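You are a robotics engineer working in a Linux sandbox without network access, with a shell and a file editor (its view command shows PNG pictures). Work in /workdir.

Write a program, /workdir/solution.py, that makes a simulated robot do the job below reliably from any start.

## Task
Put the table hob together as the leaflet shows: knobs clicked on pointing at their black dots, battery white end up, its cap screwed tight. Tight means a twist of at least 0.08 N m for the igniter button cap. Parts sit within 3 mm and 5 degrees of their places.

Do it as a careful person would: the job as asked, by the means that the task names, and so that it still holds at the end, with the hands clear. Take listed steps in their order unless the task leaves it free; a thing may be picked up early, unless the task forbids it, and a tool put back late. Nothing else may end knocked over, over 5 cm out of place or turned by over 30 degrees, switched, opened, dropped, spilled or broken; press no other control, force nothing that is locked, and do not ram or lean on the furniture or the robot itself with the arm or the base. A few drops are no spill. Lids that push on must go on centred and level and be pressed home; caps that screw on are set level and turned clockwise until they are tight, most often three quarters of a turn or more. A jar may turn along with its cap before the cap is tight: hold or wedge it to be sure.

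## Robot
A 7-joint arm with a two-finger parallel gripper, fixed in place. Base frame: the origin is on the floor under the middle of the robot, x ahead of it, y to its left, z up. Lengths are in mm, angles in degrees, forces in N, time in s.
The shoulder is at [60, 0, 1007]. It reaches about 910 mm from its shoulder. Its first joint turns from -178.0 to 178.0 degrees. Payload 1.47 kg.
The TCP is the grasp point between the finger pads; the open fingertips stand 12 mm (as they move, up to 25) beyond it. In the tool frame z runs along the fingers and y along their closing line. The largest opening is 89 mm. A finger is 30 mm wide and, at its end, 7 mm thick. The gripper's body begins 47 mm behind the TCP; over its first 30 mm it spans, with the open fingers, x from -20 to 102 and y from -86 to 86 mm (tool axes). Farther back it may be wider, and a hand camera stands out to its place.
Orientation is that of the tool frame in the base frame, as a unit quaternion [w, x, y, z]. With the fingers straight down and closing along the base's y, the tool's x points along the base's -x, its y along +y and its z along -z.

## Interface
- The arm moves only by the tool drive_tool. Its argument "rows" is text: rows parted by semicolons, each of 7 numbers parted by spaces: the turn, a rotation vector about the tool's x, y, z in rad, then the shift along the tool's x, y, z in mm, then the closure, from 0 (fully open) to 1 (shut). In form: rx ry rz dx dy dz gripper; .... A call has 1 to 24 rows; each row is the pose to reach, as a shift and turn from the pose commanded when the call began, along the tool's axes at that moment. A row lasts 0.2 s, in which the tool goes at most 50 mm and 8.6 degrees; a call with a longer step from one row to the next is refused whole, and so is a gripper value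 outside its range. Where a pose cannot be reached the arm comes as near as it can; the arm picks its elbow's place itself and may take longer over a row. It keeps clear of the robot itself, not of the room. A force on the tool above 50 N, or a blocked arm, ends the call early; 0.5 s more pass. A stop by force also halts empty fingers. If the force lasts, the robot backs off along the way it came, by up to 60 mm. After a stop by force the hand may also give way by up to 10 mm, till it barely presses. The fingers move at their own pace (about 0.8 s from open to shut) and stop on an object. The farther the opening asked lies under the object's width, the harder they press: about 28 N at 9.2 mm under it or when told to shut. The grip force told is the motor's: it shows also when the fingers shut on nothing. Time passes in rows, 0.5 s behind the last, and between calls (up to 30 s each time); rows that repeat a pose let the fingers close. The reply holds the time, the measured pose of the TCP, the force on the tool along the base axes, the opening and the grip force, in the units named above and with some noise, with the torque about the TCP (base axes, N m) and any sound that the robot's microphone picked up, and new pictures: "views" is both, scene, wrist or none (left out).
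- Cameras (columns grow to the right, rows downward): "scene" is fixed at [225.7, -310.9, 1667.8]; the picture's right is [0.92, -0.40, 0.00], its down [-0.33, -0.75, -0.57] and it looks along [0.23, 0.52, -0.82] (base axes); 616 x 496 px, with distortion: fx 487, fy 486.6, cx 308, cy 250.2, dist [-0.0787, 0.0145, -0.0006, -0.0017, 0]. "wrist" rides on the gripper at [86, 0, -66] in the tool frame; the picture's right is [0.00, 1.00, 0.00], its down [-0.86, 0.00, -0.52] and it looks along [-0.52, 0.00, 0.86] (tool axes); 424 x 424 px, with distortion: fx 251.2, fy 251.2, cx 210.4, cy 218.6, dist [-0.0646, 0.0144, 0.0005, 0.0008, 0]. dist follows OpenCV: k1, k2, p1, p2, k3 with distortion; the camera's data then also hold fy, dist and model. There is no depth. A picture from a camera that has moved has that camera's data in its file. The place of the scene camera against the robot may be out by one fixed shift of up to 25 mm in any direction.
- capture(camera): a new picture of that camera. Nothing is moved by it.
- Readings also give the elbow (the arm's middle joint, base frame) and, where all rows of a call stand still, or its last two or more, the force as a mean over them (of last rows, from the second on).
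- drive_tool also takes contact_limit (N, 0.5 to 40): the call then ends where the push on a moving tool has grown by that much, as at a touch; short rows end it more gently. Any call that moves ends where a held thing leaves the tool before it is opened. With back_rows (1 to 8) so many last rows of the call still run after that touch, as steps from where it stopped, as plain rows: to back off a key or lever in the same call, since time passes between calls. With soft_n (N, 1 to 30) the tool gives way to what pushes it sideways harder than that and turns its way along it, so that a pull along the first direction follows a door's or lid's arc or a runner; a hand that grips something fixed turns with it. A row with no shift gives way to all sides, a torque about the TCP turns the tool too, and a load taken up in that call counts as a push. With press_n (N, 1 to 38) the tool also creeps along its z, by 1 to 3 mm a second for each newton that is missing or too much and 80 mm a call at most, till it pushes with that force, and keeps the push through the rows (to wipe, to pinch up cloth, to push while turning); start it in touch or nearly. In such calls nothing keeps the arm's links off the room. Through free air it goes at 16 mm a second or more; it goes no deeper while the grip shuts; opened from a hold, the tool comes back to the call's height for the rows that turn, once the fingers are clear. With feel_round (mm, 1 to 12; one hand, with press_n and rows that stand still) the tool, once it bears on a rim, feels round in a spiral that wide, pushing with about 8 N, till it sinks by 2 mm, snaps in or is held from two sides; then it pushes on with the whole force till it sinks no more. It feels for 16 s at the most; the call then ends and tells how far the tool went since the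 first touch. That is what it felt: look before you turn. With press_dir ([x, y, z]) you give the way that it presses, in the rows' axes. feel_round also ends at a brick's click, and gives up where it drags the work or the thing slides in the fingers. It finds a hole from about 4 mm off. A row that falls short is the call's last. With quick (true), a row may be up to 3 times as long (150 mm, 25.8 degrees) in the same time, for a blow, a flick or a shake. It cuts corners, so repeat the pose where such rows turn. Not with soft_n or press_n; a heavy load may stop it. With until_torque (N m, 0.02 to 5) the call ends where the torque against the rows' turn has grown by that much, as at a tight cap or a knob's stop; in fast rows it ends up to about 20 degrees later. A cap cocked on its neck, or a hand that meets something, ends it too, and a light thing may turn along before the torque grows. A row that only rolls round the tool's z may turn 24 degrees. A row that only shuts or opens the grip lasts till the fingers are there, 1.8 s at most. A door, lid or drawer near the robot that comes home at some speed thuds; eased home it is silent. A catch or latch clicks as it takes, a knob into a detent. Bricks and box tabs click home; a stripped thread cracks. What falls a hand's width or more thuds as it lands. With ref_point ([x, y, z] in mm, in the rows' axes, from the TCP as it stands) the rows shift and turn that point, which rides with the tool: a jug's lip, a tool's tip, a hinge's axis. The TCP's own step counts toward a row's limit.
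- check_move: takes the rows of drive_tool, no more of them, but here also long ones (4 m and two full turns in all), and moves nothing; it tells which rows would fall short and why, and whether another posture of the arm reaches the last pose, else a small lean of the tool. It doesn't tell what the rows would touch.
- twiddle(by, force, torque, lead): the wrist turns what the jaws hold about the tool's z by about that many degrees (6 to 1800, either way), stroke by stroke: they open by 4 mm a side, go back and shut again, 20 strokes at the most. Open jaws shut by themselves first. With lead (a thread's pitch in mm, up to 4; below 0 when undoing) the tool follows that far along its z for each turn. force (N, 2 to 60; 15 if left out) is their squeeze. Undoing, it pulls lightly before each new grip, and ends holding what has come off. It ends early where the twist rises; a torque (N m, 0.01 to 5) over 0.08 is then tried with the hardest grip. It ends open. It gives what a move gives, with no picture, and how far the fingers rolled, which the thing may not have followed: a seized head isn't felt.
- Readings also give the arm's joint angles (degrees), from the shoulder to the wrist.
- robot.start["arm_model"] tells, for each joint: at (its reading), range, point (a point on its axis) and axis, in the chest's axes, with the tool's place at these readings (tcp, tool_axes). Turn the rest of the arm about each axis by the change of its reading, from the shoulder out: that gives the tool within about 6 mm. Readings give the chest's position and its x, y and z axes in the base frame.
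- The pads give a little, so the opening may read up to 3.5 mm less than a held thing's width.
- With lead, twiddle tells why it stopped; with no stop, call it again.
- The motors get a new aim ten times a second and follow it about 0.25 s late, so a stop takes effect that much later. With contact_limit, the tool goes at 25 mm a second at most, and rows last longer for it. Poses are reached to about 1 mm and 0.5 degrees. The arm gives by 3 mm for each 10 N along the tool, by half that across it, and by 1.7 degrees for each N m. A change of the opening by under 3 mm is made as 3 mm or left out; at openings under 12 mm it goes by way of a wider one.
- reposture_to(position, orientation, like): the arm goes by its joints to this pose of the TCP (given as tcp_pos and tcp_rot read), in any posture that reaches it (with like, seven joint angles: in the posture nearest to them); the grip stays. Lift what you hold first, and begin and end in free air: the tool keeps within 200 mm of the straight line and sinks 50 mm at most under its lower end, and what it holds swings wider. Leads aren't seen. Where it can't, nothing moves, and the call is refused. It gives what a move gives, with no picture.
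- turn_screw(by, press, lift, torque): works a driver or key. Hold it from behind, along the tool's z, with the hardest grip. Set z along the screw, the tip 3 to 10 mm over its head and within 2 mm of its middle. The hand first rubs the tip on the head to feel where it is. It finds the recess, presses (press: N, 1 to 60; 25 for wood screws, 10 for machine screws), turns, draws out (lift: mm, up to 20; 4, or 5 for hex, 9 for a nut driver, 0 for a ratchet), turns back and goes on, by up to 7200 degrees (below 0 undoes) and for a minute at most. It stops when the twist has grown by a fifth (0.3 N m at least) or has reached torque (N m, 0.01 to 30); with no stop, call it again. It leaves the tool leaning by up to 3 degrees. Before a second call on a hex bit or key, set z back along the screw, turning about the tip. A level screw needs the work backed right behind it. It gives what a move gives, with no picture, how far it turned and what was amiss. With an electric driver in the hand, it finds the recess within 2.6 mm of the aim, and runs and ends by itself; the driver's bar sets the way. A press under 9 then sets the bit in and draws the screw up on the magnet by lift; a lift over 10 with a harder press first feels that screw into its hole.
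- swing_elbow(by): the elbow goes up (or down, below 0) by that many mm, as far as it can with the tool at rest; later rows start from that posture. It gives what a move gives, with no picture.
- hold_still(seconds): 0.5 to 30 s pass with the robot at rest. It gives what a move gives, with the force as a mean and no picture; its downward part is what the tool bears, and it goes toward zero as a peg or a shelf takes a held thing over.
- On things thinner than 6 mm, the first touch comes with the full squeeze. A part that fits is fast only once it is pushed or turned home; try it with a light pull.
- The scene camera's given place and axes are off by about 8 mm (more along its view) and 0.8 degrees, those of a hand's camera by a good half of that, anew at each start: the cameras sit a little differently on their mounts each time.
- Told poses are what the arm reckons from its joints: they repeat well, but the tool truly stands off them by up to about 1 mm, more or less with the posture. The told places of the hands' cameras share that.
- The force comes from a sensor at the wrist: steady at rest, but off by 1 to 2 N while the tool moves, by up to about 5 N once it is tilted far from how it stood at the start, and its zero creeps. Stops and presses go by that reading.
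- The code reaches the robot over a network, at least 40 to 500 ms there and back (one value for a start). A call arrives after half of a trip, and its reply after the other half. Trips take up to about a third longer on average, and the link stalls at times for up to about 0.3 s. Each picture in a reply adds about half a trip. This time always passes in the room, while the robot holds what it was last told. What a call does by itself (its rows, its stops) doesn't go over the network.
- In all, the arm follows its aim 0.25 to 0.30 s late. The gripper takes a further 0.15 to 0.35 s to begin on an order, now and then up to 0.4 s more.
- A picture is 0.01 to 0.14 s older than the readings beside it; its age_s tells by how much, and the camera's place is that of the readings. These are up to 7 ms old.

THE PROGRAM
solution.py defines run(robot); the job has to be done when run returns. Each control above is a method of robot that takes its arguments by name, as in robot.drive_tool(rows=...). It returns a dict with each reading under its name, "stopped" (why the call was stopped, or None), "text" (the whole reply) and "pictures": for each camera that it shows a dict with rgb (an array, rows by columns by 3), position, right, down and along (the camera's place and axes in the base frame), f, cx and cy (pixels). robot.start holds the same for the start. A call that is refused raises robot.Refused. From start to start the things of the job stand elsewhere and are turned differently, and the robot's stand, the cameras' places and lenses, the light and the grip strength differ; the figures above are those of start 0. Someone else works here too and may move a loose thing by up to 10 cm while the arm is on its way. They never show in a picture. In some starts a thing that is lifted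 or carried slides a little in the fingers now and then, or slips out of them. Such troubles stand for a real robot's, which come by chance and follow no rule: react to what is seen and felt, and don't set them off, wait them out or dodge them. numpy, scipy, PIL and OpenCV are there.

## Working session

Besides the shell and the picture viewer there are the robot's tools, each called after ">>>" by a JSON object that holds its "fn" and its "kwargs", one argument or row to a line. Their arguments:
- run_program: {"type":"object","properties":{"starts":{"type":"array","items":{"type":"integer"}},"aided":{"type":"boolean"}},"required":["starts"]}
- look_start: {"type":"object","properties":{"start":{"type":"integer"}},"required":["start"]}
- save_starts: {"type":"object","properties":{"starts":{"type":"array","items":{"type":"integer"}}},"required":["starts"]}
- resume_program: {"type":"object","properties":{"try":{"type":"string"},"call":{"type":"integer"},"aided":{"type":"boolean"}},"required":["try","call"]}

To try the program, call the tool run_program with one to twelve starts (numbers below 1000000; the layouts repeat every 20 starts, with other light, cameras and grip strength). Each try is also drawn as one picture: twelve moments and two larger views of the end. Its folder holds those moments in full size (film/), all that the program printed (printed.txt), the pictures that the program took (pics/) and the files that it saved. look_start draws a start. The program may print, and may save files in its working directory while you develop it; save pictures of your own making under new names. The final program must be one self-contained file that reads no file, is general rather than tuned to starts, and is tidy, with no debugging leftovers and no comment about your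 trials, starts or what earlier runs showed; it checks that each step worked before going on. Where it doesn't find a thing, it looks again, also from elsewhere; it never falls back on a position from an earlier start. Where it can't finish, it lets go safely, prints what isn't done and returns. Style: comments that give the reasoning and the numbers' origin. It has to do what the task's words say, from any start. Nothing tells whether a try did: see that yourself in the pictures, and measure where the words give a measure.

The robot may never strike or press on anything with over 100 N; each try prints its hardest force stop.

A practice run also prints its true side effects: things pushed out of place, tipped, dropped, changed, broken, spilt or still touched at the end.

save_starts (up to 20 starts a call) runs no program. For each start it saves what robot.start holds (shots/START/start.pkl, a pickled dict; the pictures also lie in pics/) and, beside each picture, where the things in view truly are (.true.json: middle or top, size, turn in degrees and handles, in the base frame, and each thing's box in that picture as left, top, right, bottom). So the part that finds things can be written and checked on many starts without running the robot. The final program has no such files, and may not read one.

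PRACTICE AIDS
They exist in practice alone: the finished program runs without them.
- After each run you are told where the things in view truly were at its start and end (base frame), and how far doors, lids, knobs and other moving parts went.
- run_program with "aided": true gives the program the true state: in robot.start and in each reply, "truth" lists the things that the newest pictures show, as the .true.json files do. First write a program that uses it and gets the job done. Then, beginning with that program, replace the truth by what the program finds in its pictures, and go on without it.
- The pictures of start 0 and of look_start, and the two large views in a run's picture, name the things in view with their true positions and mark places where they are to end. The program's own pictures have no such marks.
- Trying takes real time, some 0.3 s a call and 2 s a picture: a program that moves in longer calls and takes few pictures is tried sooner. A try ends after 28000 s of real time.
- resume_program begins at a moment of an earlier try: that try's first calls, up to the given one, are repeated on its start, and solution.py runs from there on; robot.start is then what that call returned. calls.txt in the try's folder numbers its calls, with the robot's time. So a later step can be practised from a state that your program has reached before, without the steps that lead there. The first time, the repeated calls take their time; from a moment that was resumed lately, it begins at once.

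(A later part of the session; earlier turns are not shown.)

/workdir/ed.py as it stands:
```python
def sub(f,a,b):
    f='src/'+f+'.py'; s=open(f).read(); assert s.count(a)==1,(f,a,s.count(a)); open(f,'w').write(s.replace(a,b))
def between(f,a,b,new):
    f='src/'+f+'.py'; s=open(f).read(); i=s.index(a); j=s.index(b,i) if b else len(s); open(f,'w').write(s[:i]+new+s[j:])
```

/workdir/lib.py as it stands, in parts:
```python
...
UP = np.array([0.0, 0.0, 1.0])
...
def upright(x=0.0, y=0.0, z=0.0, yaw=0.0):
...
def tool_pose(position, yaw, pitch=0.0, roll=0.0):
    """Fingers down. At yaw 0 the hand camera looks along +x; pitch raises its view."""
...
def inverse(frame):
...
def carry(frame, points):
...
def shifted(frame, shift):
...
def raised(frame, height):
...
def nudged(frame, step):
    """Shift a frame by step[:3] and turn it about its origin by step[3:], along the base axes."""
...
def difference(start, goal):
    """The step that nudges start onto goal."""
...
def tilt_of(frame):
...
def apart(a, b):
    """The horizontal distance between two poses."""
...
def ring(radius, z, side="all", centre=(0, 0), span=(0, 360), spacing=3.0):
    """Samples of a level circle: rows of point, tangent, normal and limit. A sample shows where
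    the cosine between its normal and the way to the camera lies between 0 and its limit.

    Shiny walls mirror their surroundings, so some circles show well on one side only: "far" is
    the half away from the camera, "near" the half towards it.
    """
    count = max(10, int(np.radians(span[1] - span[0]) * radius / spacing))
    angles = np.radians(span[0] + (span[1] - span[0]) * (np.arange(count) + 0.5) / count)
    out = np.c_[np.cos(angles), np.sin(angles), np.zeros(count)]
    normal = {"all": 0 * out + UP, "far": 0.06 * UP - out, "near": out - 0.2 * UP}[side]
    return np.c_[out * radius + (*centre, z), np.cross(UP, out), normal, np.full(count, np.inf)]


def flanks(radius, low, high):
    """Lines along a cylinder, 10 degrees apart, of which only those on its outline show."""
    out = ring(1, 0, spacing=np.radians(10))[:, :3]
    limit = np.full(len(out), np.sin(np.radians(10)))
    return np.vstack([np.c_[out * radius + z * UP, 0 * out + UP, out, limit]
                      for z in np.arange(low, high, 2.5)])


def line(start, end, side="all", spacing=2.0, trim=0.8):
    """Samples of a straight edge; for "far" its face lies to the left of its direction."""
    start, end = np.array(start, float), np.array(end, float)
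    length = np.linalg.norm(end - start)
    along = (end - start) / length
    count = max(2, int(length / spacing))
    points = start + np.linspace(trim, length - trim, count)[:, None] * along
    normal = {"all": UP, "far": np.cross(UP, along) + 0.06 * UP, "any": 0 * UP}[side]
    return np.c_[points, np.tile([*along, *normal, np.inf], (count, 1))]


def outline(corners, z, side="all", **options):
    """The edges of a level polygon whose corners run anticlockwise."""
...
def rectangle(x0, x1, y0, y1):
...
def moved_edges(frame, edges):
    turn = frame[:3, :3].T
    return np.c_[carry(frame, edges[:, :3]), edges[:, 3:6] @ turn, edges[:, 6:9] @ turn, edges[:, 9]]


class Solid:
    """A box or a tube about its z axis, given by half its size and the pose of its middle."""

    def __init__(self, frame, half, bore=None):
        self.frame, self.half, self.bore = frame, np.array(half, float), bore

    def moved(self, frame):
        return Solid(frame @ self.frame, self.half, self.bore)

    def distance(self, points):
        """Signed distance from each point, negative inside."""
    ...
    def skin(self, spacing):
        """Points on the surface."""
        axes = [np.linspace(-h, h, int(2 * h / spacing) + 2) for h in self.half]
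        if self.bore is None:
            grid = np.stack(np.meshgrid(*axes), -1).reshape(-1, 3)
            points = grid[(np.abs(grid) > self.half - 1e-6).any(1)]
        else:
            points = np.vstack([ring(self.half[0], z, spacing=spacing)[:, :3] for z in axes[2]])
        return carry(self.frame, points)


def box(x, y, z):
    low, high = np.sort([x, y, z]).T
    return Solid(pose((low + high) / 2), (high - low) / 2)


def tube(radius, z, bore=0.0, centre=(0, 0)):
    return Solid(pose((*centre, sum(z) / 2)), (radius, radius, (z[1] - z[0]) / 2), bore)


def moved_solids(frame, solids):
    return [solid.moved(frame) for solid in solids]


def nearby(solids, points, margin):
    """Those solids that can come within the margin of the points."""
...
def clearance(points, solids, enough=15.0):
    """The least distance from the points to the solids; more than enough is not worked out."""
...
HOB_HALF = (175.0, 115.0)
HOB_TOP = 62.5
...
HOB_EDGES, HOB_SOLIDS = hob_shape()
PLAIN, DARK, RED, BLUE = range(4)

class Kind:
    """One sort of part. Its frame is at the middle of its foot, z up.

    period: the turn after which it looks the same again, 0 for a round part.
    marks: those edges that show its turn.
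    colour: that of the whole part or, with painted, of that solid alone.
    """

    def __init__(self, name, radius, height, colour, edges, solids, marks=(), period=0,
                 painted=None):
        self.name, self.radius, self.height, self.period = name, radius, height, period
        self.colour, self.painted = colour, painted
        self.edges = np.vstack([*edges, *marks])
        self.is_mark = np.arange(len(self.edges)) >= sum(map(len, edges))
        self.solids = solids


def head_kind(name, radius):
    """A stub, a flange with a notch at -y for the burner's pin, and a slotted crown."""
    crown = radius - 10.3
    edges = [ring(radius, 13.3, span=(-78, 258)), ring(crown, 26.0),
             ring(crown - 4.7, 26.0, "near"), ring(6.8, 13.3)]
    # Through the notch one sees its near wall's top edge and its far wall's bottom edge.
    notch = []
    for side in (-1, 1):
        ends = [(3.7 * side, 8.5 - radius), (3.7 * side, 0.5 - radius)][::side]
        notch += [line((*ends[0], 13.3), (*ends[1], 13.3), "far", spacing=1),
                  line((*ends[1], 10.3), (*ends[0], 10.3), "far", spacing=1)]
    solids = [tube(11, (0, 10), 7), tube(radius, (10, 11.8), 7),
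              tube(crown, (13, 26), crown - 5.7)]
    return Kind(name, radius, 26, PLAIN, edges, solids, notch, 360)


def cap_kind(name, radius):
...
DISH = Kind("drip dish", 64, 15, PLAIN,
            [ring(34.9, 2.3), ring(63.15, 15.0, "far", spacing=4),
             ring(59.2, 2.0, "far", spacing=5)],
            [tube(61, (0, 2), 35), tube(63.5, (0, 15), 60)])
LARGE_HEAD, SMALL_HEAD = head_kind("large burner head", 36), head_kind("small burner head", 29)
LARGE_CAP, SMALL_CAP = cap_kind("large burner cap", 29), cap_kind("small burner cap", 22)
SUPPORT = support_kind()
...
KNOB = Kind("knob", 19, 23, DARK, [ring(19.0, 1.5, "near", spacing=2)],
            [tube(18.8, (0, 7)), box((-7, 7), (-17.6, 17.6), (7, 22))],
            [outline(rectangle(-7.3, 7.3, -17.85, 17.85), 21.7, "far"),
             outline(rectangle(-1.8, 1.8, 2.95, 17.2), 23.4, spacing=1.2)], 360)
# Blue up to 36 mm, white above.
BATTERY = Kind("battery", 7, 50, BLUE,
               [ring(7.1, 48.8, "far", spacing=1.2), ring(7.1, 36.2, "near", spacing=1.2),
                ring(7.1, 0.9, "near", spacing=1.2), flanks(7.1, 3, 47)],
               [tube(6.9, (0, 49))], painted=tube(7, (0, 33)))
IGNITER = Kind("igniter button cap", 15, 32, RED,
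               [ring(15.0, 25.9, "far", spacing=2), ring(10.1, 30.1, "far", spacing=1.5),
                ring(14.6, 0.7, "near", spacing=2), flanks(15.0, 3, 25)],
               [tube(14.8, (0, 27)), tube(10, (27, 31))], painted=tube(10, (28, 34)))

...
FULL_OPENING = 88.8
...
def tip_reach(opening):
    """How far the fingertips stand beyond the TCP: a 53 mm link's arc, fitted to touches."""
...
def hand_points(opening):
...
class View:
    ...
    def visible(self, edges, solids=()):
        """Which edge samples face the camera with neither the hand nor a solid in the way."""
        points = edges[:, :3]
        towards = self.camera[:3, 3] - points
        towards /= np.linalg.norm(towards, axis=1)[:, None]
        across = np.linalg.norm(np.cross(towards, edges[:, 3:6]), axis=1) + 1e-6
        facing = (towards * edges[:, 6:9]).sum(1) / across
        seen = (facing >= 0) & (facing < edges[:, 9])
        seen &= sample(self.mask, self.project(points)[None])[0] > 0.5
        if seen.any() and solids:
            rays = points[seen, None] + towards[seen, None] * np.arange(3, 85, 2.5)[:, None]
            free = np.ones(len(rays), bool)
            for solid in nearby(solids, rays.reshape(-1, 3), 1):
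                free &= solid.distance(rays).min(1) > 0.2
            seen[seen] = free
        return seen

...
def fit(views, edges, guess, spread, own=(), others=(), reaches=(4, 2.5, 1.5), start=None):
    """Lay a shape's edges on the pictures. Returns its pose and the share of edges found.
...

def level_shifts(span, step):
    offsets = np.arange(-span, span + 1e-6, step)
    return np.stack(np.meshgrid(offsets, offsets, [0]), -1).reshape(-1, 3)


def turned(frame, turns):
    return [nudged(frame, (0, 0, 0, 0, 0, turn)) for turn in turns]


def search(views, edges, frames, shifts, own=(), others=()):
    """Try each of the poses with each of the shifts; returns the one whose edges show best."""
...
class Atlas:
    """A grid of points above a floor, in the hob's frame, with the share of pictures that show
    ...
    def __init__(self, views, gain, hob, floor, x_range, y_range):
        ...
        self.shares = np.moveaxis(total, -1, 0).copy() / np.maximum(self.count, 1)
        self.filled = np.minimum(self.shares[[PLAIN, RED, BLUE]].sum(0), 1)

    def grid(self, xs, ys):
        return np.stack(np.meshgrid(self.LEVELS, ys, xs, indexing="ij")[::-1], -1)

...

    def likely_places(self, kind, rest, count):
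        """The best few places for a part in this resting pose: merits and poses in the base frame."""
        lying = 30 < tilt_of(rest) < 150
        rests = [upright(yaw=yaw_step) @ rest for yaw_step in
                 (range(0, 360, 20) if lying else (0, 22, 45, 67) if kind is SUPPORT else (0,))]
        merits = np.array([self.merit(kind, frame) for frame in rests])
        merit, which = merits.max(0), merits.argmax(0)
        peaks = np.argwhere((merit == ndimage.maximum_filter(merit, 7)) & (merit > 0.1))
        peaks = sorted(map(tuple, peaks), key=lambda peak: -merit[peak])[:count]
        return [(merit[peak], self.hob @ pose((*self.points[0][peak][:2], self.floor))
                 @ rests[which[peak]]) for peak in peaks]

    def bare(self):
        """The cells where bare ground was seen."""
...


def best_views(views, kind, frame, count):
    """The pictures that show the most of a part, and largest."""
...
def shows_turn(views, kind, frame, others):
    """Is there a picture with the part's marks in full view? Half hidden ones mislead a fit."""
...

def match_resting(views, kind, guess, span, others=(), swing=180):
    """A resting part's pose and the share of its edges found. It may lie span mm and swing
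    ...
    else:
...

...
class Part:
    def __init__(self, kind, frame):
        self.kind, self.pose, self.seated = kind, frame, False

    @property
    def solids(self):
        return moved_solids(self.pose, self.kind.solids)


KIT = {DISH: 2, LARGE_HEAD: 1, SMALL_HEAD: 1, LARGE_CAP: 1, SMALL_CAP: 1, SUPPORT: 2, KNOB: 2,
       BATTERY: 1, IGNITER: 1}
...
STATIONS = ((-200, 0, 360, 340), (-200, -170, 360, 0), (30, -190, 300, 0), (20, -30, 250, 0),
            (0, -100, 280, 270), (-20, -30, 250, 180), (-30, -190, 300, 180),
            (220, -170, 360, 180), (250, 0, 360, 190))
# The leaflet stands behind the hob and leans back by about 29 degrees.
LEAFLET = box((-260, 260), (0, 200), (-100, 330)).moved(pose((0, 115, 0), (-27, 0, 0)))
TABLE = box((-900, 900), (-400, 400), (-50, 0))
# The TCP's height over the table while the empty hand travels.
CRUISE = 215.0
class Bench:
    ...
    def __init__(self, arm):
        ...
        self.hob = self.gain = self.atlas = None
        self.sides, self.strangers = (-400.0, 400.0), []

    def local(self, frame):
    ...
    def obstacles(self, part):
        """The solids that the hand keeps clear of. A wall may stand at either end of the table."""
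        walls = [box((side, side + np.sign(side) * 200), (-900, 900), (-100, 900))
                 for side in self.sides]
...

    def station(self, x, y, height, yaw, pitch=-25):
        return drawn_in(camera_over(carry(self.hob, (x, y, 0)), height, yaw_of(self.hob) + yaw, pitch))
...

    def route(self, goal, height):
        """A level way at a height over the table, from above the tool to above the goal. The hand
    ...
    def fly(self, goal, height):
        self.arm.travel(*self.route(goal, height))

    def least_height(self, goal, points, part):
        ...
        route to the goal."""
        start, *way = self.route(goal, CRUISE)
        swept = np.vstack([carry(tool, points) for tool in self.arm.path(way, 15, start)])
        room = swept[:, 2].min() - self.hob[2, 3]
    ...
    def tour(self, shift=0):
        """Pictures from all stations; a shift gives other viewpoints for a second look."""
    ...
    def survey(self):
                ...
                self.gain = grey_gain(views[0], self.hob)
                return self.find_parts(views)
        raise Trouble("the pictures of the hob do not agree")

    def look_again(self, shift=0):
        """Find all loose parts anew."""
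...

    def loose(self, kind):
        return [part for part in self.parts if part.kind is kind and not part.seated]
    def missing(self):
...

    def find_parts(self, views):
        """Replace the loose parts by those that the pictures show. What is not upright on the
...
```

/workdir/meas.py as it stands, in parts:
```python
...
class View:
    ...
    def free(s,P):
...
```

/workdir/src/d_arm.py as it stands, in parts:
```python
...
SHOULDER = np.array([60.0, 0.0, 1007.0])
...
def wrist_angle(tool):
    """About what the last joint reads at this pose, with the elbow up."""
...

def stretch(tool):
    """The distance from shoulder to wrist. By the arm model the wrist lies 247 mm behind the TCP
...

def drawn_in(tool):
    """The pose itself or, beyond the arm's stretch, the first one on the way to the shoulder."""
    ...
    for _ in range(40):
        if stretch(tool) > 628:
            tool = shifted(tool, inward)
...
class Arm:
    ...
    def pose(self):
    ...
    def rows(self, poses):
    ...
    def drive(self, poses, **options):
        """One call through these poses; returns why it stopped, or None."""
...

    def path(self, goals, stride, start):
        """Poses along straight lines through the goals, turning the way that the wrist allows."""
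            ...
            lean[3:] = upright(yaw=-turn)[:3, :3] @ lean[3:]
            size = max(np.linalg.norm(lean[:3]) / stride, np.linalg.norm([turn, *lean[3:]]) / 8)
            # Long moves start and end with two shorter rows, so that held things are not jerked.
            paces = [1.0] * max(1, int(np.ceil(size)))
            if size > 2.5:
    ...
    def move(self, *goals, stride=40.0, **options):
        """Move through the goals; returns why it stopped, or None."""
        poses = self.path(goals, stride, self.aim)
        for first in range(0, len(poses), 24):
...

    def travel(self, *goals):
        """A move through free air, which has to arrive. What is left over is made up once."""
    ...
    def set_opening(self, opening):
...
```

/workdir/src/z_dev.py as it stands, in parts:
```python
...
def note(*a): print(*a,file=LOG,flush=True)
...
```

View /workdir/v/a.png

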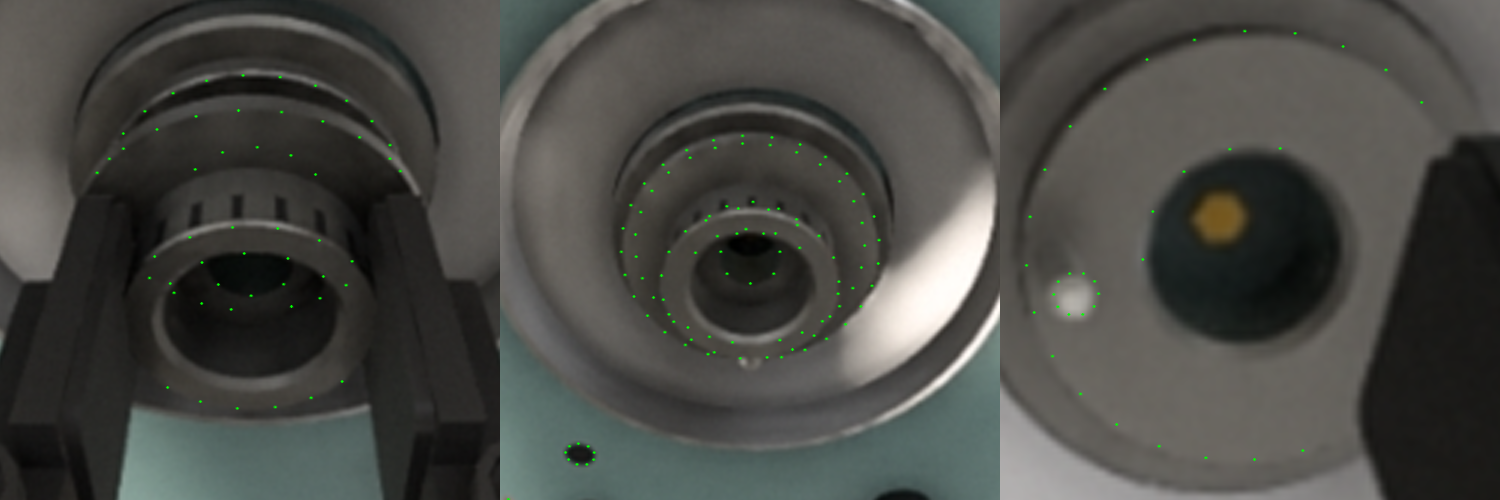

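```bash
cd /workdir; cp -r src src_017; python - <<'E'
from ed import *
# ---- geometry: two normals per edge sample
sub('a_geo','''    """Samples of a level circle: rows of point, tangent, normal and limit. A sample shows where
    the cosine between its normal and the way to the camera lies between 0 and its limit.
''','''    """Samples of a level circle: rows of a point, a tangent and two normals. A sample shows where
    its first normal faces the camera and its second does not.
''')
sub('a_geo','np.cross(UP, out), normal, np.full(count, np.inf)]','np.cross(UP, out), normal, 0 * out]')
between('a_geo','def flanks(','def line(','''def contour(points, tangent, one, other):
    """Samples of the edge between two faces, which show only where it lies on the outline."""
    return np.vstack([np.hstack(np.broadcast_arrays(points, tangent, *normals))
                      for normals in ((one, other), (other, one))])


def flanks(radius, low, high):
    """The outline of a cylinder's wall, taken as 36 flat faces."""
    out = ring(1, 0, spacing=np.radians(9.9))[:, :3]
    faces = [carry(upright(yaw=yaw), out) for yaw in (-5, 5)]
    return np.vstack([contour(out * radius + z * UP, UP, *faces) for z in np.arange(low, high, 2.5)])


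''')
sub('a_geo','[*along, *normal, np.inf]','[*along, *normal, 0, 0, 0]')
between('a_geo','    turn = frame[:3, :3].T\n','class Solid','''    moved = (edges.reshape(-1, 3) @ frame[:3, :3].T).reshape(-1, 12)
    moved[:, :3] += frame[:3, 3]
    return moved


''')
sub('a_geo','''        return carry(self.frame, points)

''','''        return carry(self.frame, points)

    def contours(self):
        """Edge samples for the outline from any side; solids are drawn a little undersize."""
        half, edges = self.half + 0.25, []
        if self.bore is None:
            for a, b, c in (np.roll(np.eye(3), k, 0) for k in range(3)):
                along = np.arange(1 - half @ c, half @ c, 2.5)[:, None] * c
                edges += [contour(half * (i * a + j * b) + along, c, i * a, j * b)
                          for i in (-1, 1) for j in (-1, 1)]
        else:
            out, tangent = np.hsplit(ring(1, 0, spacing=2.5 / half[0])[:, :6], 2)
            edges = [contour(half * (out + end), tangent, end, out) for end in (UP, -UP)]
            edges.append(flanks(half[0], 1 - half[2], half[2]))
        return moved_edges(self.frame, np.vstack(edges))

''')
between('c_view','        across = np.linalg.norm(np.cross(towards','        seen &= sample','''        seen = ((towards * edges[:, 6:9]).sum(1) >= 0) & ((towards * edges[:, 9:]).sum(1) <= 0)
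''')
between('c_view','def level_shifts','def turned','''def lattice(*axes):
    return np.stack(np.meshgrid(*axes), -1).reshape(-1, len(axes))


def level_shifts(span, step, heights=(0,)):
    offsets = np.arange(-span, span + 1e-6, step)
    return lattice(offsets, offsets, heights)


''')
sub('c_view','''    return [nudged(frame, (0, 0, 0, 0, 0, turn)) for turn in turns]
''','''    """The pose turned about the vertical."""
    return [nudged(frame, (0, 0, 0, 0, 0, turn)) for turn in turns]


def spun(frame, turns):
    """The pose turned about its own axis."""
    return [frame @ upright(yaw=turn) for turn in turns]
''')
# ---- kinds
between('b_model','class Kind:','def head_kind','''class Kind:
    """One sort of part. Its frame is at the middle of its foot, z up.

    period: the turn after which it looks the same again, 0 for a round part.
    marks: those edges that show its turn.
    colour: that of the whole part or, with painted, of that solid alone.
    falls: the tilt and the spin of each way in which it can lie when it has toppled.
    """

    def __init__(self, name, radius, height, colour, edges, solids, marks=(), period=0,
                 painted=None, falls=((179.9, 0),)):
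        self.name, self.radius, self.height, self.period = name, radius, height, period
        self.colour, self.painted, self.falls = colour, painted, falls
        self.edges = np.vstack([*edges, *marks])
        self.is_mark = np.arange(len(self.edges)) >= sum(map(len, edges))
        self.solids = solids
        self.contours = np.vstack([solid.contours() for solid in solids])
        self.skin = np.vstack([solid.skin(8) for solid in solids])

    def edges_at(self, frame):
        return self.contours if toppled(frame) else self.edges

    def at_rest(self, tilt, spin=0):
        """Its pose when it leans about x, with its middle over the origin, on level ground."""
        frame = pose(turn=(tilt, 0, 0)) @ upright(z=-self.height / 2, yaw=spin)
        return raised(frame, -carry(frame, self.skin)[:, 2].min())


def toppled(frame):
    return tilt_of(frame) > 60


''')
sub('b_model','''outline(rectangle(-1.8, 1.8, 2.95, 17.2), 23.4, spacing=1.2)], 360)''','''outline(rectangle(-1.8, 1.8, 2.95, 17.2), 23.4, spacing=1.2)], 360,
            falls=((128, 90), (94, 0), (179.9, 0)))''')
sub('b_model','painted=tube(7, (0, 33)))','painted=tube(7, (0, 33)), falls=((90, 0),))')
sub('b_model','painted=tube(10, (28, 34)))','painted=tube(10, (28, 34)),\n               falls=((90, 0), (179.9, 0)))')
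# ---- atlas and matching
between('f_parts','    def likely_places','    def bare','''    def likely_places(self, kind, rest, count):
        """The best few places for a part in this resting pose, as merits and poses."""
        yaws = range(0, 360, 20) if 5 < tilt_of(rest) < 175 else (0, 22, 45, 67)[:1 + 3 * (kind is SUPPORT)]
        rests = [upright(yaw=yaw) @ rest for yaw in yaws]
        merits = np.array([self.merit(kind, frame) for frame in rests])
        merit, which = merits.max(0), merits.argmax(0)
        peaks = np.argwhere((merit == ndimage.maximum_filter(merit, 7)) & (merit > 0.1) & self.open)
        peaks = sorted(map(tuple, peaks), key=lambda peak: -merit[peak])[:count]
        return [(merit[peak], self.hob @ pose((*self.points[0][peak][:2], self.floor))
                 @ rests[which[peak]]) for peak in peaks]

''')
sub('f_parts','''        self.filled = np.minimum(self.shares[[PLAIN, RED, BLUE]].sum(0), 1)
''','''        self.filled = np.minimum(self.shares[[PLAIN, RED, BLUE]].sum(0), 1)
        # The cells in which the middle of a part may lie.
        self.open = True
''')
between('f_parts','def match_resting',None,'''def find_spin(views, kind, frame, turns, others):
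    """The turn about its own axis at which an upright part's marks show best."""
    if not kind.period or toppled(frame):
        return frame
    return search(views, kind.edges[kind.is_mark], spun(frame, turns), level_shifts(1, 1),
                  kind.solids, others)


def match_near(views, kind, guess, others):
    """The pose of a part that rests as guessed, to within 5 mm and a small turn, and the share
    of its edges found."""
    edges, hiding = kind.edges_at(guess), (kind.solids, others)
    turn = 3 * (60 < tilt_of(guess) < 175 or shows_turn(views, kind, guess, others))
    spread = (3, 3, 0, 0, 0, turn)
    results = [fit(views, edges, guess, spread, *hiding, (3, 2, 1.5))]
    if results[0][1] < 0.85:
        frames = turned(guess, np.arange(-5, 6) * turn if turn else [0])
        frame = search(views, edges, frames, level_shifts(5, 1), *hiding)
        results.append(fit(views, edges, frame, spread, *hiding, (3, 2, 1.5)))
    return max(results, key=lambda result: result[1])


def match_standing(views, kind, guess, others):
    """The same for a part that stands level, with any turn."""
    frame = search(views, kind.edges[~kind.is_mark], [guess], level_shifts(4, 1), kind.solids, others)
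    frame = find_spin(views, kind, frame, range(0, kind.period, 4), others)
    return match_near(views, kind, frame, others)


def match_fallen(views, kind, guess, others):
    """The same for a part that may be tilted and propped up on something."""
    hiding = (kind.solids, others)
    if toppled(guess):
        edges, frames = kind.contours, turned(guess, range(-10, 11, 5))
        shifts = level_shifts(6, 1.5)
    else:
        edges = kind.edges[~kind.is_mark]
        frames = [nudged(guess, step) for step in lattice([0], [0], [0], (-5, 0, 5), (-5, 0, 5), [0])]
        shifts = level_shifts(9, 1.5, range(-4, 13, 2))
    frame = search(views, edges, frames, shifts, *hiding)
    frame = fit(views, edges, frame, (3, 3, 3, 3, 3, 1), *hiding)[0]
    frame = find_spin(views, kind, frame, range(0, kind.period, 4), others)
    return fit(views, kind.edges_at(guess), frame, (2, 2, 2, 2, 2, 1), *hiding, (3, 2, 1.5))


def match_held(view, kind, grip, others):
    """The tool's pose on a held part, which may have slid, swung or turned between the pads since
    grip was measured, and the share of its edges found."""
    tool, hiding = view.tool, (kind.solids, others)
    guess = tool @ inverse(grip)
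    # The two wide parts are held off their middle and sag; the others sit square in the pads.
    lean, turn = 2 if kind.radius > 50 else 0.4, 2 * shows_turn([view], kind, guess, others)
    frame, share = fit([view], kind.edges, guess, (1.5, 1.5, 1, lean, lean, turn), *hiding)
    pads = tool @ pose((0, 0, 18))
    slides = lattice(range(-9, 10), (-1, 0, 1), range(-6, 16)) @ tool[:3, :3].T
    # A freer fit always finds a few edges more; it counts only where it is clearly better.
    for swings, margin in (((0,), 0.06), ((-4, 4, -8, 8, -13, 13, -19, 19), 0.1)):
        if share < 0.88:
            frames = [pads @ pose(turn=(0, swing, 0)) @ inverse(pads) @ guess for swing in swings]
            slid = search([view], kind.edges, frames, slides, *hiding)
            slid = fit([view], kind.edges, slid, (3, 3, 3, lean, lean, turn), *hiding)
            frame, share = slid if slid[1] > share + margin else (frame, share)
    if turn:
        marks, spread = kind.edges[kind.is_mark], (0, 0, 0, 0, 0, 2)
        guesses = (frame, find_spin([view], kind, frame, range(-21, 22, 3), others))
        kept, twisted = (fit([view], marks, each, spread, *hiding, (2.5, 1.5)) for each in guesses)
        note("marks", round(kept[1], 2), round(twisted[1], 2), round(difference(frame, kept[0])[5], 1), round(difference(frame, twisted[0])[5], 1))
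        frame = twisted[0] if twisted[1] > kept[1] + 0.2 else frame
    return inverse(frame) @ tool, share

''')
# ---- arm
between('d_arm','def stretch(tool):','def drawn_in','''def wrist_point(tool):
    """By the arm model the wrist lies 247 mm behind the TCP and 76 mm off the tool's axis,
    towards the shoulder."""
    axis = tool[:3, 2]
    back = tool[:3, 3] - 247 * axis
    aside = np.cross(axis, np.cross(SHOULDER - back, axis))
    return back + 76 * aside / np.linalg.norm(aside)


def stretch(tool):
    """The distance from shoulder to wrist, which the elbow lets run from about 135 to 649 mm."""
    return np.linalg.norm(wrist_point(tool) - SHOULDER)


def in_reach(tool):
    return 160 < stretch(tool) < 636 and abs(wrist_angle(tool)) < 164


''')
sub('d_arm','if stretch(tool) > 628:','if stretch(tool) > 636:')
sub('d_arm','def path(self, goals, stride, start):','def path(self, goals, start, stride, swing=7.5):')
sub('d_arm','''            size = max(np.linalg.norm(lean[:3]) / stride, np.linalg.norm([turn, *lean[3:]]) / 8)
''','''            size = max(np.linalg.norm(lean[:3]) / stride,
                       (abs(turn + lean[5]) ** 2 + lean[3:5] @ lean[3:5]) ** 0.5 / swing)
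''')
between('d_arm','        poses = self.path(goals, stride, self.aim)','    def travel(','''        poses = self.path(goals, self.aim, stride)
        for first in range(0, len(poses), 24):
            if first and np.abs(difference(self.aim, poses[first - 1])).max() > 1:
                return "the arm fell short on its way"
            stopped = self.drive(poses[first:first + 24], **options)
            if stopped:
                return stopped
        return None

    def can_pass(self, goals):
        """Does the robot say that it can follow the way through these goals?"""
        poses = self.path(goals, self.aim, 400, 50)
        reply = self.robot.check_move(rows=self.rows(poses[:24]))
        note("check", len(poses), {k: v for k, v in reply.items() if k != "pictures"})
        return True

''')
E
cat > src/g_plan.py <<'E'

# ---------------------------------------------------------------------------------------------
# Choosing how to take hold of a part
# ---------------------------------------------------------------------------------------------

class Hold:
    """Where the fingertips close on a part that lies in the pose rest.

    width: what lies between the pads. opening: how wide they come and go. yaws: the ways that
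    the hand may face, best first. leans: the pitches to try, in this order.
    """

    def __init__(self, tips, width, opening, yaws=(0,), leans=(0, 8, 16), roll=0.0, rest=np.eye(4)):
        self.tips, self.width, self.opening = np.array(tips, float), width, opening
        self.yaws, self.leans, self.roll, self.rest = yaws, leans, roll, rest

    def grip(self, yaw, pitch):
        """The tool's pose in the part's frame. The lower corner of a pitched finger, 15 mm from
        its middle, keeps the tips' level and comes towards their place."""
        sine, cosine = np.sin(np.radians(pitch)), np.cos(np.radians(pitch))
        tips = self.tips + carry(upright(yaw=yaw), (15 * sine * cosine, 0, 15 * abs(sine)))
        tool = tool_pose(tips, yaw, pitch, self.roll * np.cos(np.radians(yaw)))
        return inverse(self.rest) @ tool @ pose((0, 0, -tip_reach(self.width)))


# Heads are taken by the crown, with the fingers at least 55 degrees away from the pin's notch,
# and best with the notch towards the camera.
BESIDE_NOTCH = (107, 73, 125, 55, 90, 116, 64, 270, 253, 287, 235, 305)
HOLDS = {
    # The rim flares by 9.3 degrees; with the pads set along it the dish hangs level.
    DISH: Hold((0, 60.3, 4.5), 4, 18, (0, 180), roll=-9.3),
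    LARGE_HEAD: Hold((0, 0, 14.5), 51.4, 66, BESIDE_NOTCH),
    SMALL_HEAD: Hold((0, 0, 14.5), 37.4, 52, BESIDE_NOTCH),
    LARGE_CAP: Hold((0, 0, 2), 58, 70),
    SMALL_CAP: Hold((0, 0, 2), 44, 56),
    # An arm is taken by its flat sides, with the leg in the grip too against swinging.
    SUPPORT: Hold((39, 39, 30), 6, 24, (45, 225), (0, 10, 20, 30, 38)),
    # The bar's flats set the knob's turn exactly.
    KNOB: Hold((0, 0, 9.5), 14.6, 30, (270, 90)),
    BATTERY: Hold((0, 0, 27), 14, 32),
    IGNITER: Hold((0, 0, 10), 30, 44),
}
# For toppled parts: the height on their axis at which they are widest or balance, and the tilts
# at which they may be let go. A part rights itself from a tilt at which its middle is still over
# its foot; one that is upside down may have to be laid on its side first.
RIGHTING = {BATTERY: (31, (0,)), IGNITER: (17, (0, 20, 90)), KNOB: (4, (0, 25, 45, 90)),
            LARGE_CAP: (9, (55, 70)), SMALL_CAP: (9, (55, 70)),
            LARGE_HEAD: (11.5, (55, 70)), SMALL_HEAD: (11.5, (55, 70))}


class Plan:
    """One carry: the hold, the tool's pose on the part, and the part's poses before and after."""

    def __init__(self, merit, hold, grip, source, target):
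        self.merit, self.hold, self.grip, self.source, self.target = merit, hold, grip, source, target


def alike(kind, frame):
    """The poses that a part cannot be told apart in."""
    return spun(frame, range(0, 360, kind.period or 15))


def rating(tool, points, solids):
    """How good a tool pose is: mm of room for the hand there and on its way, less small charges
    for a wrist near its end or an arm near full stretch. None if out of reach or without room."""
    if not (in_reach(tool) and in_reach(raised(tool, 90))):
        return None
    placed = carry(tool, points)
    fingers = placed[points[:, 2] > -15]
    room = clearance(np.vstack([placed, fingers + 20 * UP, fingers - 20 * tool[:3, 2]]), solids, 10)
    # The wrist's housing fits into a ball of 65 mm.
    room = min(room, clearance(wrist_point(tool)[None], solids, 75) - 65)
    charges = 2 * (wrist_angle(tool) / 160) ** 4 + max(0, stretch(tool) - 590) / 15
    return room - charges if room > 0.5 else None


def plans_for(hold, sources, targets, solids):
    """Ways to carry a part with this hold from one of the sources to one of the targets; the more
    upright hand comes first, and leans are worked out only when they are asked for."""
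    points, waiting = hand_points(hold.opening), []

    def best(places, grip):
        rated = [(rating(place @ grip, points, solids), place) for place in places]
        return max((entry for entry in rated if entry[0] is not None),
                   key=lambda entry: entry[0], default=None)

    for lean in hold.leans:
        for rank, yaw in enumerate(hold.yaws):
            for grip in (hold.grip(yaw, pitch) for pitch in {lean, -lean}):
                start = best(sources, grip)
                end = start and best(targets, grip)
                if end:
                    merit = min(start[0], end[0]) + 0.1 * (start[0] + end[0]) - lean / 4 - rank / 2
                    waiting.append(Plan(merit, hold, grip, start[1], end[1]))
        waiting.sort(key=lambda plan: -plan.merit)
        while waiting and waiting[0].merit > 2 - lean / 4:
            yield waiting.pop(0)
    yield from waiting


def seating_plans(kind, frame, seat, solids):
    if not toppled(frame):
        yield from plans_for(HOLDS[kind], alike(kind, frame), alike(kind, seat), solids)


def helping_plans(kind, frame, spots, solids):
    """Ways to set a part that cannot go straight to its seat on one of the free spots: upright
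    if possible, else less tilted than it is, else only turned so that it lies better."""
    if not toppled(frame):
        # Within 90 degrees of the spots' turn, the hob's, the wrist can take it on from there.
        targets = [place for spot in spots for place in turned(spot, range(-90, 91, 30))]
        yield from plans_for(HOLDS[kind], alike(kind, frame), targets, solids)
    elif kind in RIGHTING:
        _, tilt, spin = Rotation.from_matrix(frame[:3, :3]).as_euler("ZXZ", degrees=True)
        rest, (waist, tilts) = kind.at_rest(tilt, spin), RIGHTING[kind]
        x, y, z = carry(rest, (0, 0, waist))
        hold = Hold((x, y, max(z - 9, 1.5)), 2 * kind.radius, 2 * kind.radius + 15, (90, 270),
                    (0, 30, 40, 47, 54, 60), rest=rest)
        sources = spun(frame, range(0, 360, 15) if tilt > 170 else [0])
        for goal in [goal for goal in tilts if goal < tilt - 20] + [tilt]:
            # A part that lies across the arm's plane, or points away, is the easiest to stand up.
            yaws = range(0, 360, 20) if goal < tilt else (-90, -110, 90, 110, 140, -140)
            targets = [place @ kind.at_rest(goal, spin) for spot in spots
                       for place in turned(spot, yaws)]
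            yield from plans_for(hold, sources, targets, solids)

E
python - <<'E'
from ed import *
between('h_bench','# The leaflet stands behind','# The TCP','''TABLE = box((-900, 900), (-400, 400), (-50, 0))
''')
sub('h_bench','''        self.sides, self.strangers = (-400.0, 400.0), []
''','''        self.sides, self.strangers, self.scenery = (-400.0, 400.0), [], None
''')
between('h_bench','        walls = [box(','    def station','''        return self.hiding(part) + moved_solids(self.hob, [*self.scenery, *self.strangers])

''')
sub('h_bench','''"""The solids that the hand keeps clear of. A wall may stand at either end of the table."""''','''"""The solids that the hand keeps clear of."""''')
between('h_bench','    def route(self','    def fly','''    def route(self, start, goal, height):
        """A level way at a height over the table, from above one tool pose to above another. The
        hand turns only where its camera and wrist, which stand out by 200 mm or, when it leans,
        by up to 310 mm, pass clear of walls and leaflet."""
        ends = [drawn_in(raised(tool, self.hob[2, 3] + height - tool[2, 3])) for tool in (start, goal)]
        span = max(200, *(60 + 290 * np.hypot(*tool[:2, 2]) for tool in ends))
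        way = ends[:1]
        for tool in ends:
            x, y = self.local(tool)[:2, 3]
            inner = np.clip(x, self.sides[0] + span, self.sides[1] - span), min(y, 260 - span)
            way.append(drawn_in(shifted(tool, self.hob[:3, :3] @ (inner[0] - x, inner[1] - y, 0))))
        return way + ends[1:]

''')
sub('h_bench','self.arm.travel(*self.route(goal, height))','self.arm.travel(*self.route(self.arm.aim, goal, height))')
sub('h_bench','''start, *way = self.route(goal, CRUISE)''','''start, *way = self.route(self.arm.aim, goal, CRUISE)''')
sub('h_bench','self.arm.path(way, 15, start)','self.arm.path(way, start, 15)')
sub('h_bench','''                return self.find_parts(views)
''','''                self.find_parts(views)
                return self.map_room()
''')
between('h_bench','    def look_again','    def loose','''    def look_again(self, shift, hints):
        """Find all loose parts anew."""
        self.arm.set_opening(FULL_OPENING)
        self.fly(self.station(*STATIONS[4]), CRUISE)
        self.find_parts(self.tour(shift), hints)

''')
between('h_bench','    def find_parts',None,'''    def find_parts(self, views, hints=()):
        """Replace the loose parts by those that the pictures show. What does not stand on the
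        table has fallen: it is looked for where the hints say, on the hob, toppled and tilted."""
        self.parts = [part for part in self.parts if part.seated]
        self.atlas = Atlas(views, self.gain, self.hob, 0, (-480, 540), (-380, 210))
        self.atlas.open = self.table_cells
        self.claim(views, match_standing, 0.62, [
            (merit, kind, frame) for kind in self.missing()
            for merit, frame in self.atlas.likely_places(kind, np.eye(4), KIT[kind] + 4)])
        if self.missing() and self.scenery:
            top = Atlas(views, self.gain, self.hob, HOB_TOP, (-200, 200), (-140, 140))
            guesses = [(0.7, kind, frame) for kind, frame in hints if kind in self.missing()]
            for kind, atlas in [(kind, atlas) for kind in self.missing() for atlas in (self.atlas, top)]:
                for rest in ((0, 0), (12, 0), (24, 0), (38, 0), *kind.falls):
                    places = atlas.likely_places(kind, kind.at_rest(*rest), 12)
                    guesses += [(merit, kind, frame) for merit, frame in places
                                if not self.taken(kind, frame)][:2]
            self.claim(views, match_fallen, 0.55, guesses)

    def claim(self, views, match, least, guesses):
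        """Check guesses by their edges, and take the best that are still free."""
        found, hiding = [], self.hiding()
        for merit, kind, frame in guesses:
            frame, share = match(best_views(views, kind, frame, 3), kind, frame, hiding)
            found.append((share + merit / 2, share, kind, frame))
        for score, share, kind, frame in sorted(found, key=lambda entry: -entry[0]):
            if match is match_fallen and kind in self.missing(): note("fallen", kind.name, round(score, 2), round(share, 2), self.local(frame)[:3, 3].round(), round(tilt_of(frame)))
            if share > least and kind in self.missing() and not self.taken(kind, frame):
                self.parts.append(Part(kind, frame))

    def taken(self, kind, frame):
        """Would a part in this pose lie largely within a known one?"""
        points = carry(frame, kind.skin)
        return any(np.mean(np.min([solid.distance(points) for solid in part.solids], 0) < 3) > 0.6
                   or np.linalg.norm(part.middle - Part(kind, frame).middle) < 9
                   for part in self.parts
                   if not part.seated and apart(part.pose, frame) < part.kind.radius + kind.radius + 20)

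    def map_room(self):
        """The table's ends, the leaflet, and things on the table that belong to some other job."""
        atlas = self.atlas
        places, bare = atlas.points[0], atlas.bare()
        columns = places[0, bare.mean(0) > 0.1, 0]
        self.sides = (columns.min() - atlas.CELL, columns.max() + atlas.CELL)
        front = places[bare.mean(1) > 0.3, 0, 1].min()
        strange = atlas.filled[1] > 0.5
        for part in self.parts:
            strange &= np.linalg.norm(carry(self.hob, places) - part.middle, axis=-1) > part.span + 15
        self.table_cells = ~strange
        strange &= HOB_SOLIDS[0].distance(places) > 6
        labels, count = ndimage.label(ndimage.binary_opening(strange, np.ones((4, 4))))
        patches = [places[labels == k + 1][:, :2].astype(np.float32) for k in range(count)]
        # Patches of over 45 mm radius are the floor, the wall and papers. Heights are not known.
        self.strangers = [tube(radius + 3, (0, 45), 0, centre)
                          for centre, radius in map(cv2.minEnclosingCircle, patches)
                          if radius < 45 and centre[1] > front]
        # The leaflet's white foot lies behind the hob. It is 420 mm wide and leans by 29 degrees.
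        white = ndimage.binary_opening(atlas.filled[0] > 0.8, np.ones((2, 8)))
        foot = places[white & (places[..., 1] > HOB_HALF[1] + 5) & (np.abs(places[..., 0]) < 350)]
        low, high = (foot.min(0), foot.max(0)) if len(foot) > 300 else ((-300, 115), (300, 115))
        leaflet = box((low[0] - 8, high[0] + 8), (0, 200), (-100, 330))
        # A wall may stand at either end of the table.
        self.scenery = [TABLE, leaflet.moved(pose((0, low[1] - 5, 0), (-27, 0, 0)))] + [
            box((side, side + np.sign(side) * 200), (-900, 900), (-100, 900)) for side in self.sides]
        note("ROOM", self.sides, len(self.strangers), np.round(low), np.round(high), len(foot))

    def free_spots(self, part):
        """Level poses on bare table with room around them, well within the arm's reach."""
        places = self.atlas.points[0] * (1, 1, 0)
        own = np.linalg.norm(carry(self.hob, places) - part.middle, axis=-1) < part.span + 6
        bare = (self.atlas.bare() | own) & self.table_cells
        room = ndimage.distance_transform_edt(bare) * self.atlas.CELL - part.span
        away = np.linalg.norm((carry(self.hob, places) - SHOULDER)[..., :2], axis=-1)
        merit = np.minimum(room, 50) - np.abs(away - 440) / 12 - 1000 * (room < 10)
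        merit -= np.maximum(self.sides[0] + 150 - places[..., 0], 0)
        spots = []
        while len(spots) < 5 and merit.max() > -500:
            best = places.reshape(-1, 3)[merit.argmax()]
            spots.append(self.hob @ upright(*best))
            merit[np.linalg.norm(places - best, axis=-1) < 70] = -1000
        return spots

''')
sub('h_bench','''        self.sides, self.strangers, self.scenery = (-400.0, 400.0), [], None
''','''        self.sides, self.strangers, self.scenery = (-400.0, 400.0), [], []
        # The atlas's cells that showed table, or one of the parts, at the start.
        self.table_cells = True
''')
sub('h_bench','''        self.kind, self.pose, self.seated = kind, frame, False
''','''        self.kind, self.pose, self.seated = kind, frame, False
        self.span = np.hypot(kind.radius, kind.height / 2)

    @property
    def middle(self):
        return carry(self.pose, (0, 0, self.kind.height / 2))
''')
E
```

```text
(no output)
```

```bash
cd /workdir; ls; cat mk.sh; wc -l src/*.py; cat ed.py
```

```text
__pycache__
base.py
cases.py
dev.py
ed.py
lg.sh
lib.py
meas.py
mk.sh
mont.py
par_hob.pkl
par_hob2.pkl
par_hob3.pkl
pics
runs
shots
show.py
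sm.py
solution.py
src
src_017
start0
t1.py
t10.py
t11.py
t12.py
t13.py
t14.py
t15.py
t16.py
t17.py
t18.py
t19.py
t2.py
t20.py
t21.py
t22.py
t23.py
t3.py
t4.py
t5.py
t6.py
t7.py
t8.py
t9.py
v
cd /workdir; cat src/[a-w]_*.py > lib.py; cat lib.py src/z_dev.py > solution.py; python -m py_compile solution.py
  212 src/a_geo.py
  185 src/b_model.py
  193 src/c_view.py
  173 src/d_arm.py
  103 src/e_hob.py
  178 src/f_parts.py
  126 src/g_plan.py
  230 src/h_bench.py
  330 src/i_job.py
    9 src/x_cap.py
   24 src/x_survey.py
  134 src/x_try.py
   42 src/z_dev.py
 1939 total
def sub(f,a,b):
    f='src/'+f+'.py'; s=open(f).read(); assert s.count(a)==1,(f,a,s.count(a)); open(f,'w').write(s.replace(a,b))
def between(f,a,b,new):
    f='src/'+f+'.py'; s=open(f).read(); i=s.index(a); j=s.index(b,i) if b else len(s); open(f,'w').write(s[:i]+new+s[j:])
```

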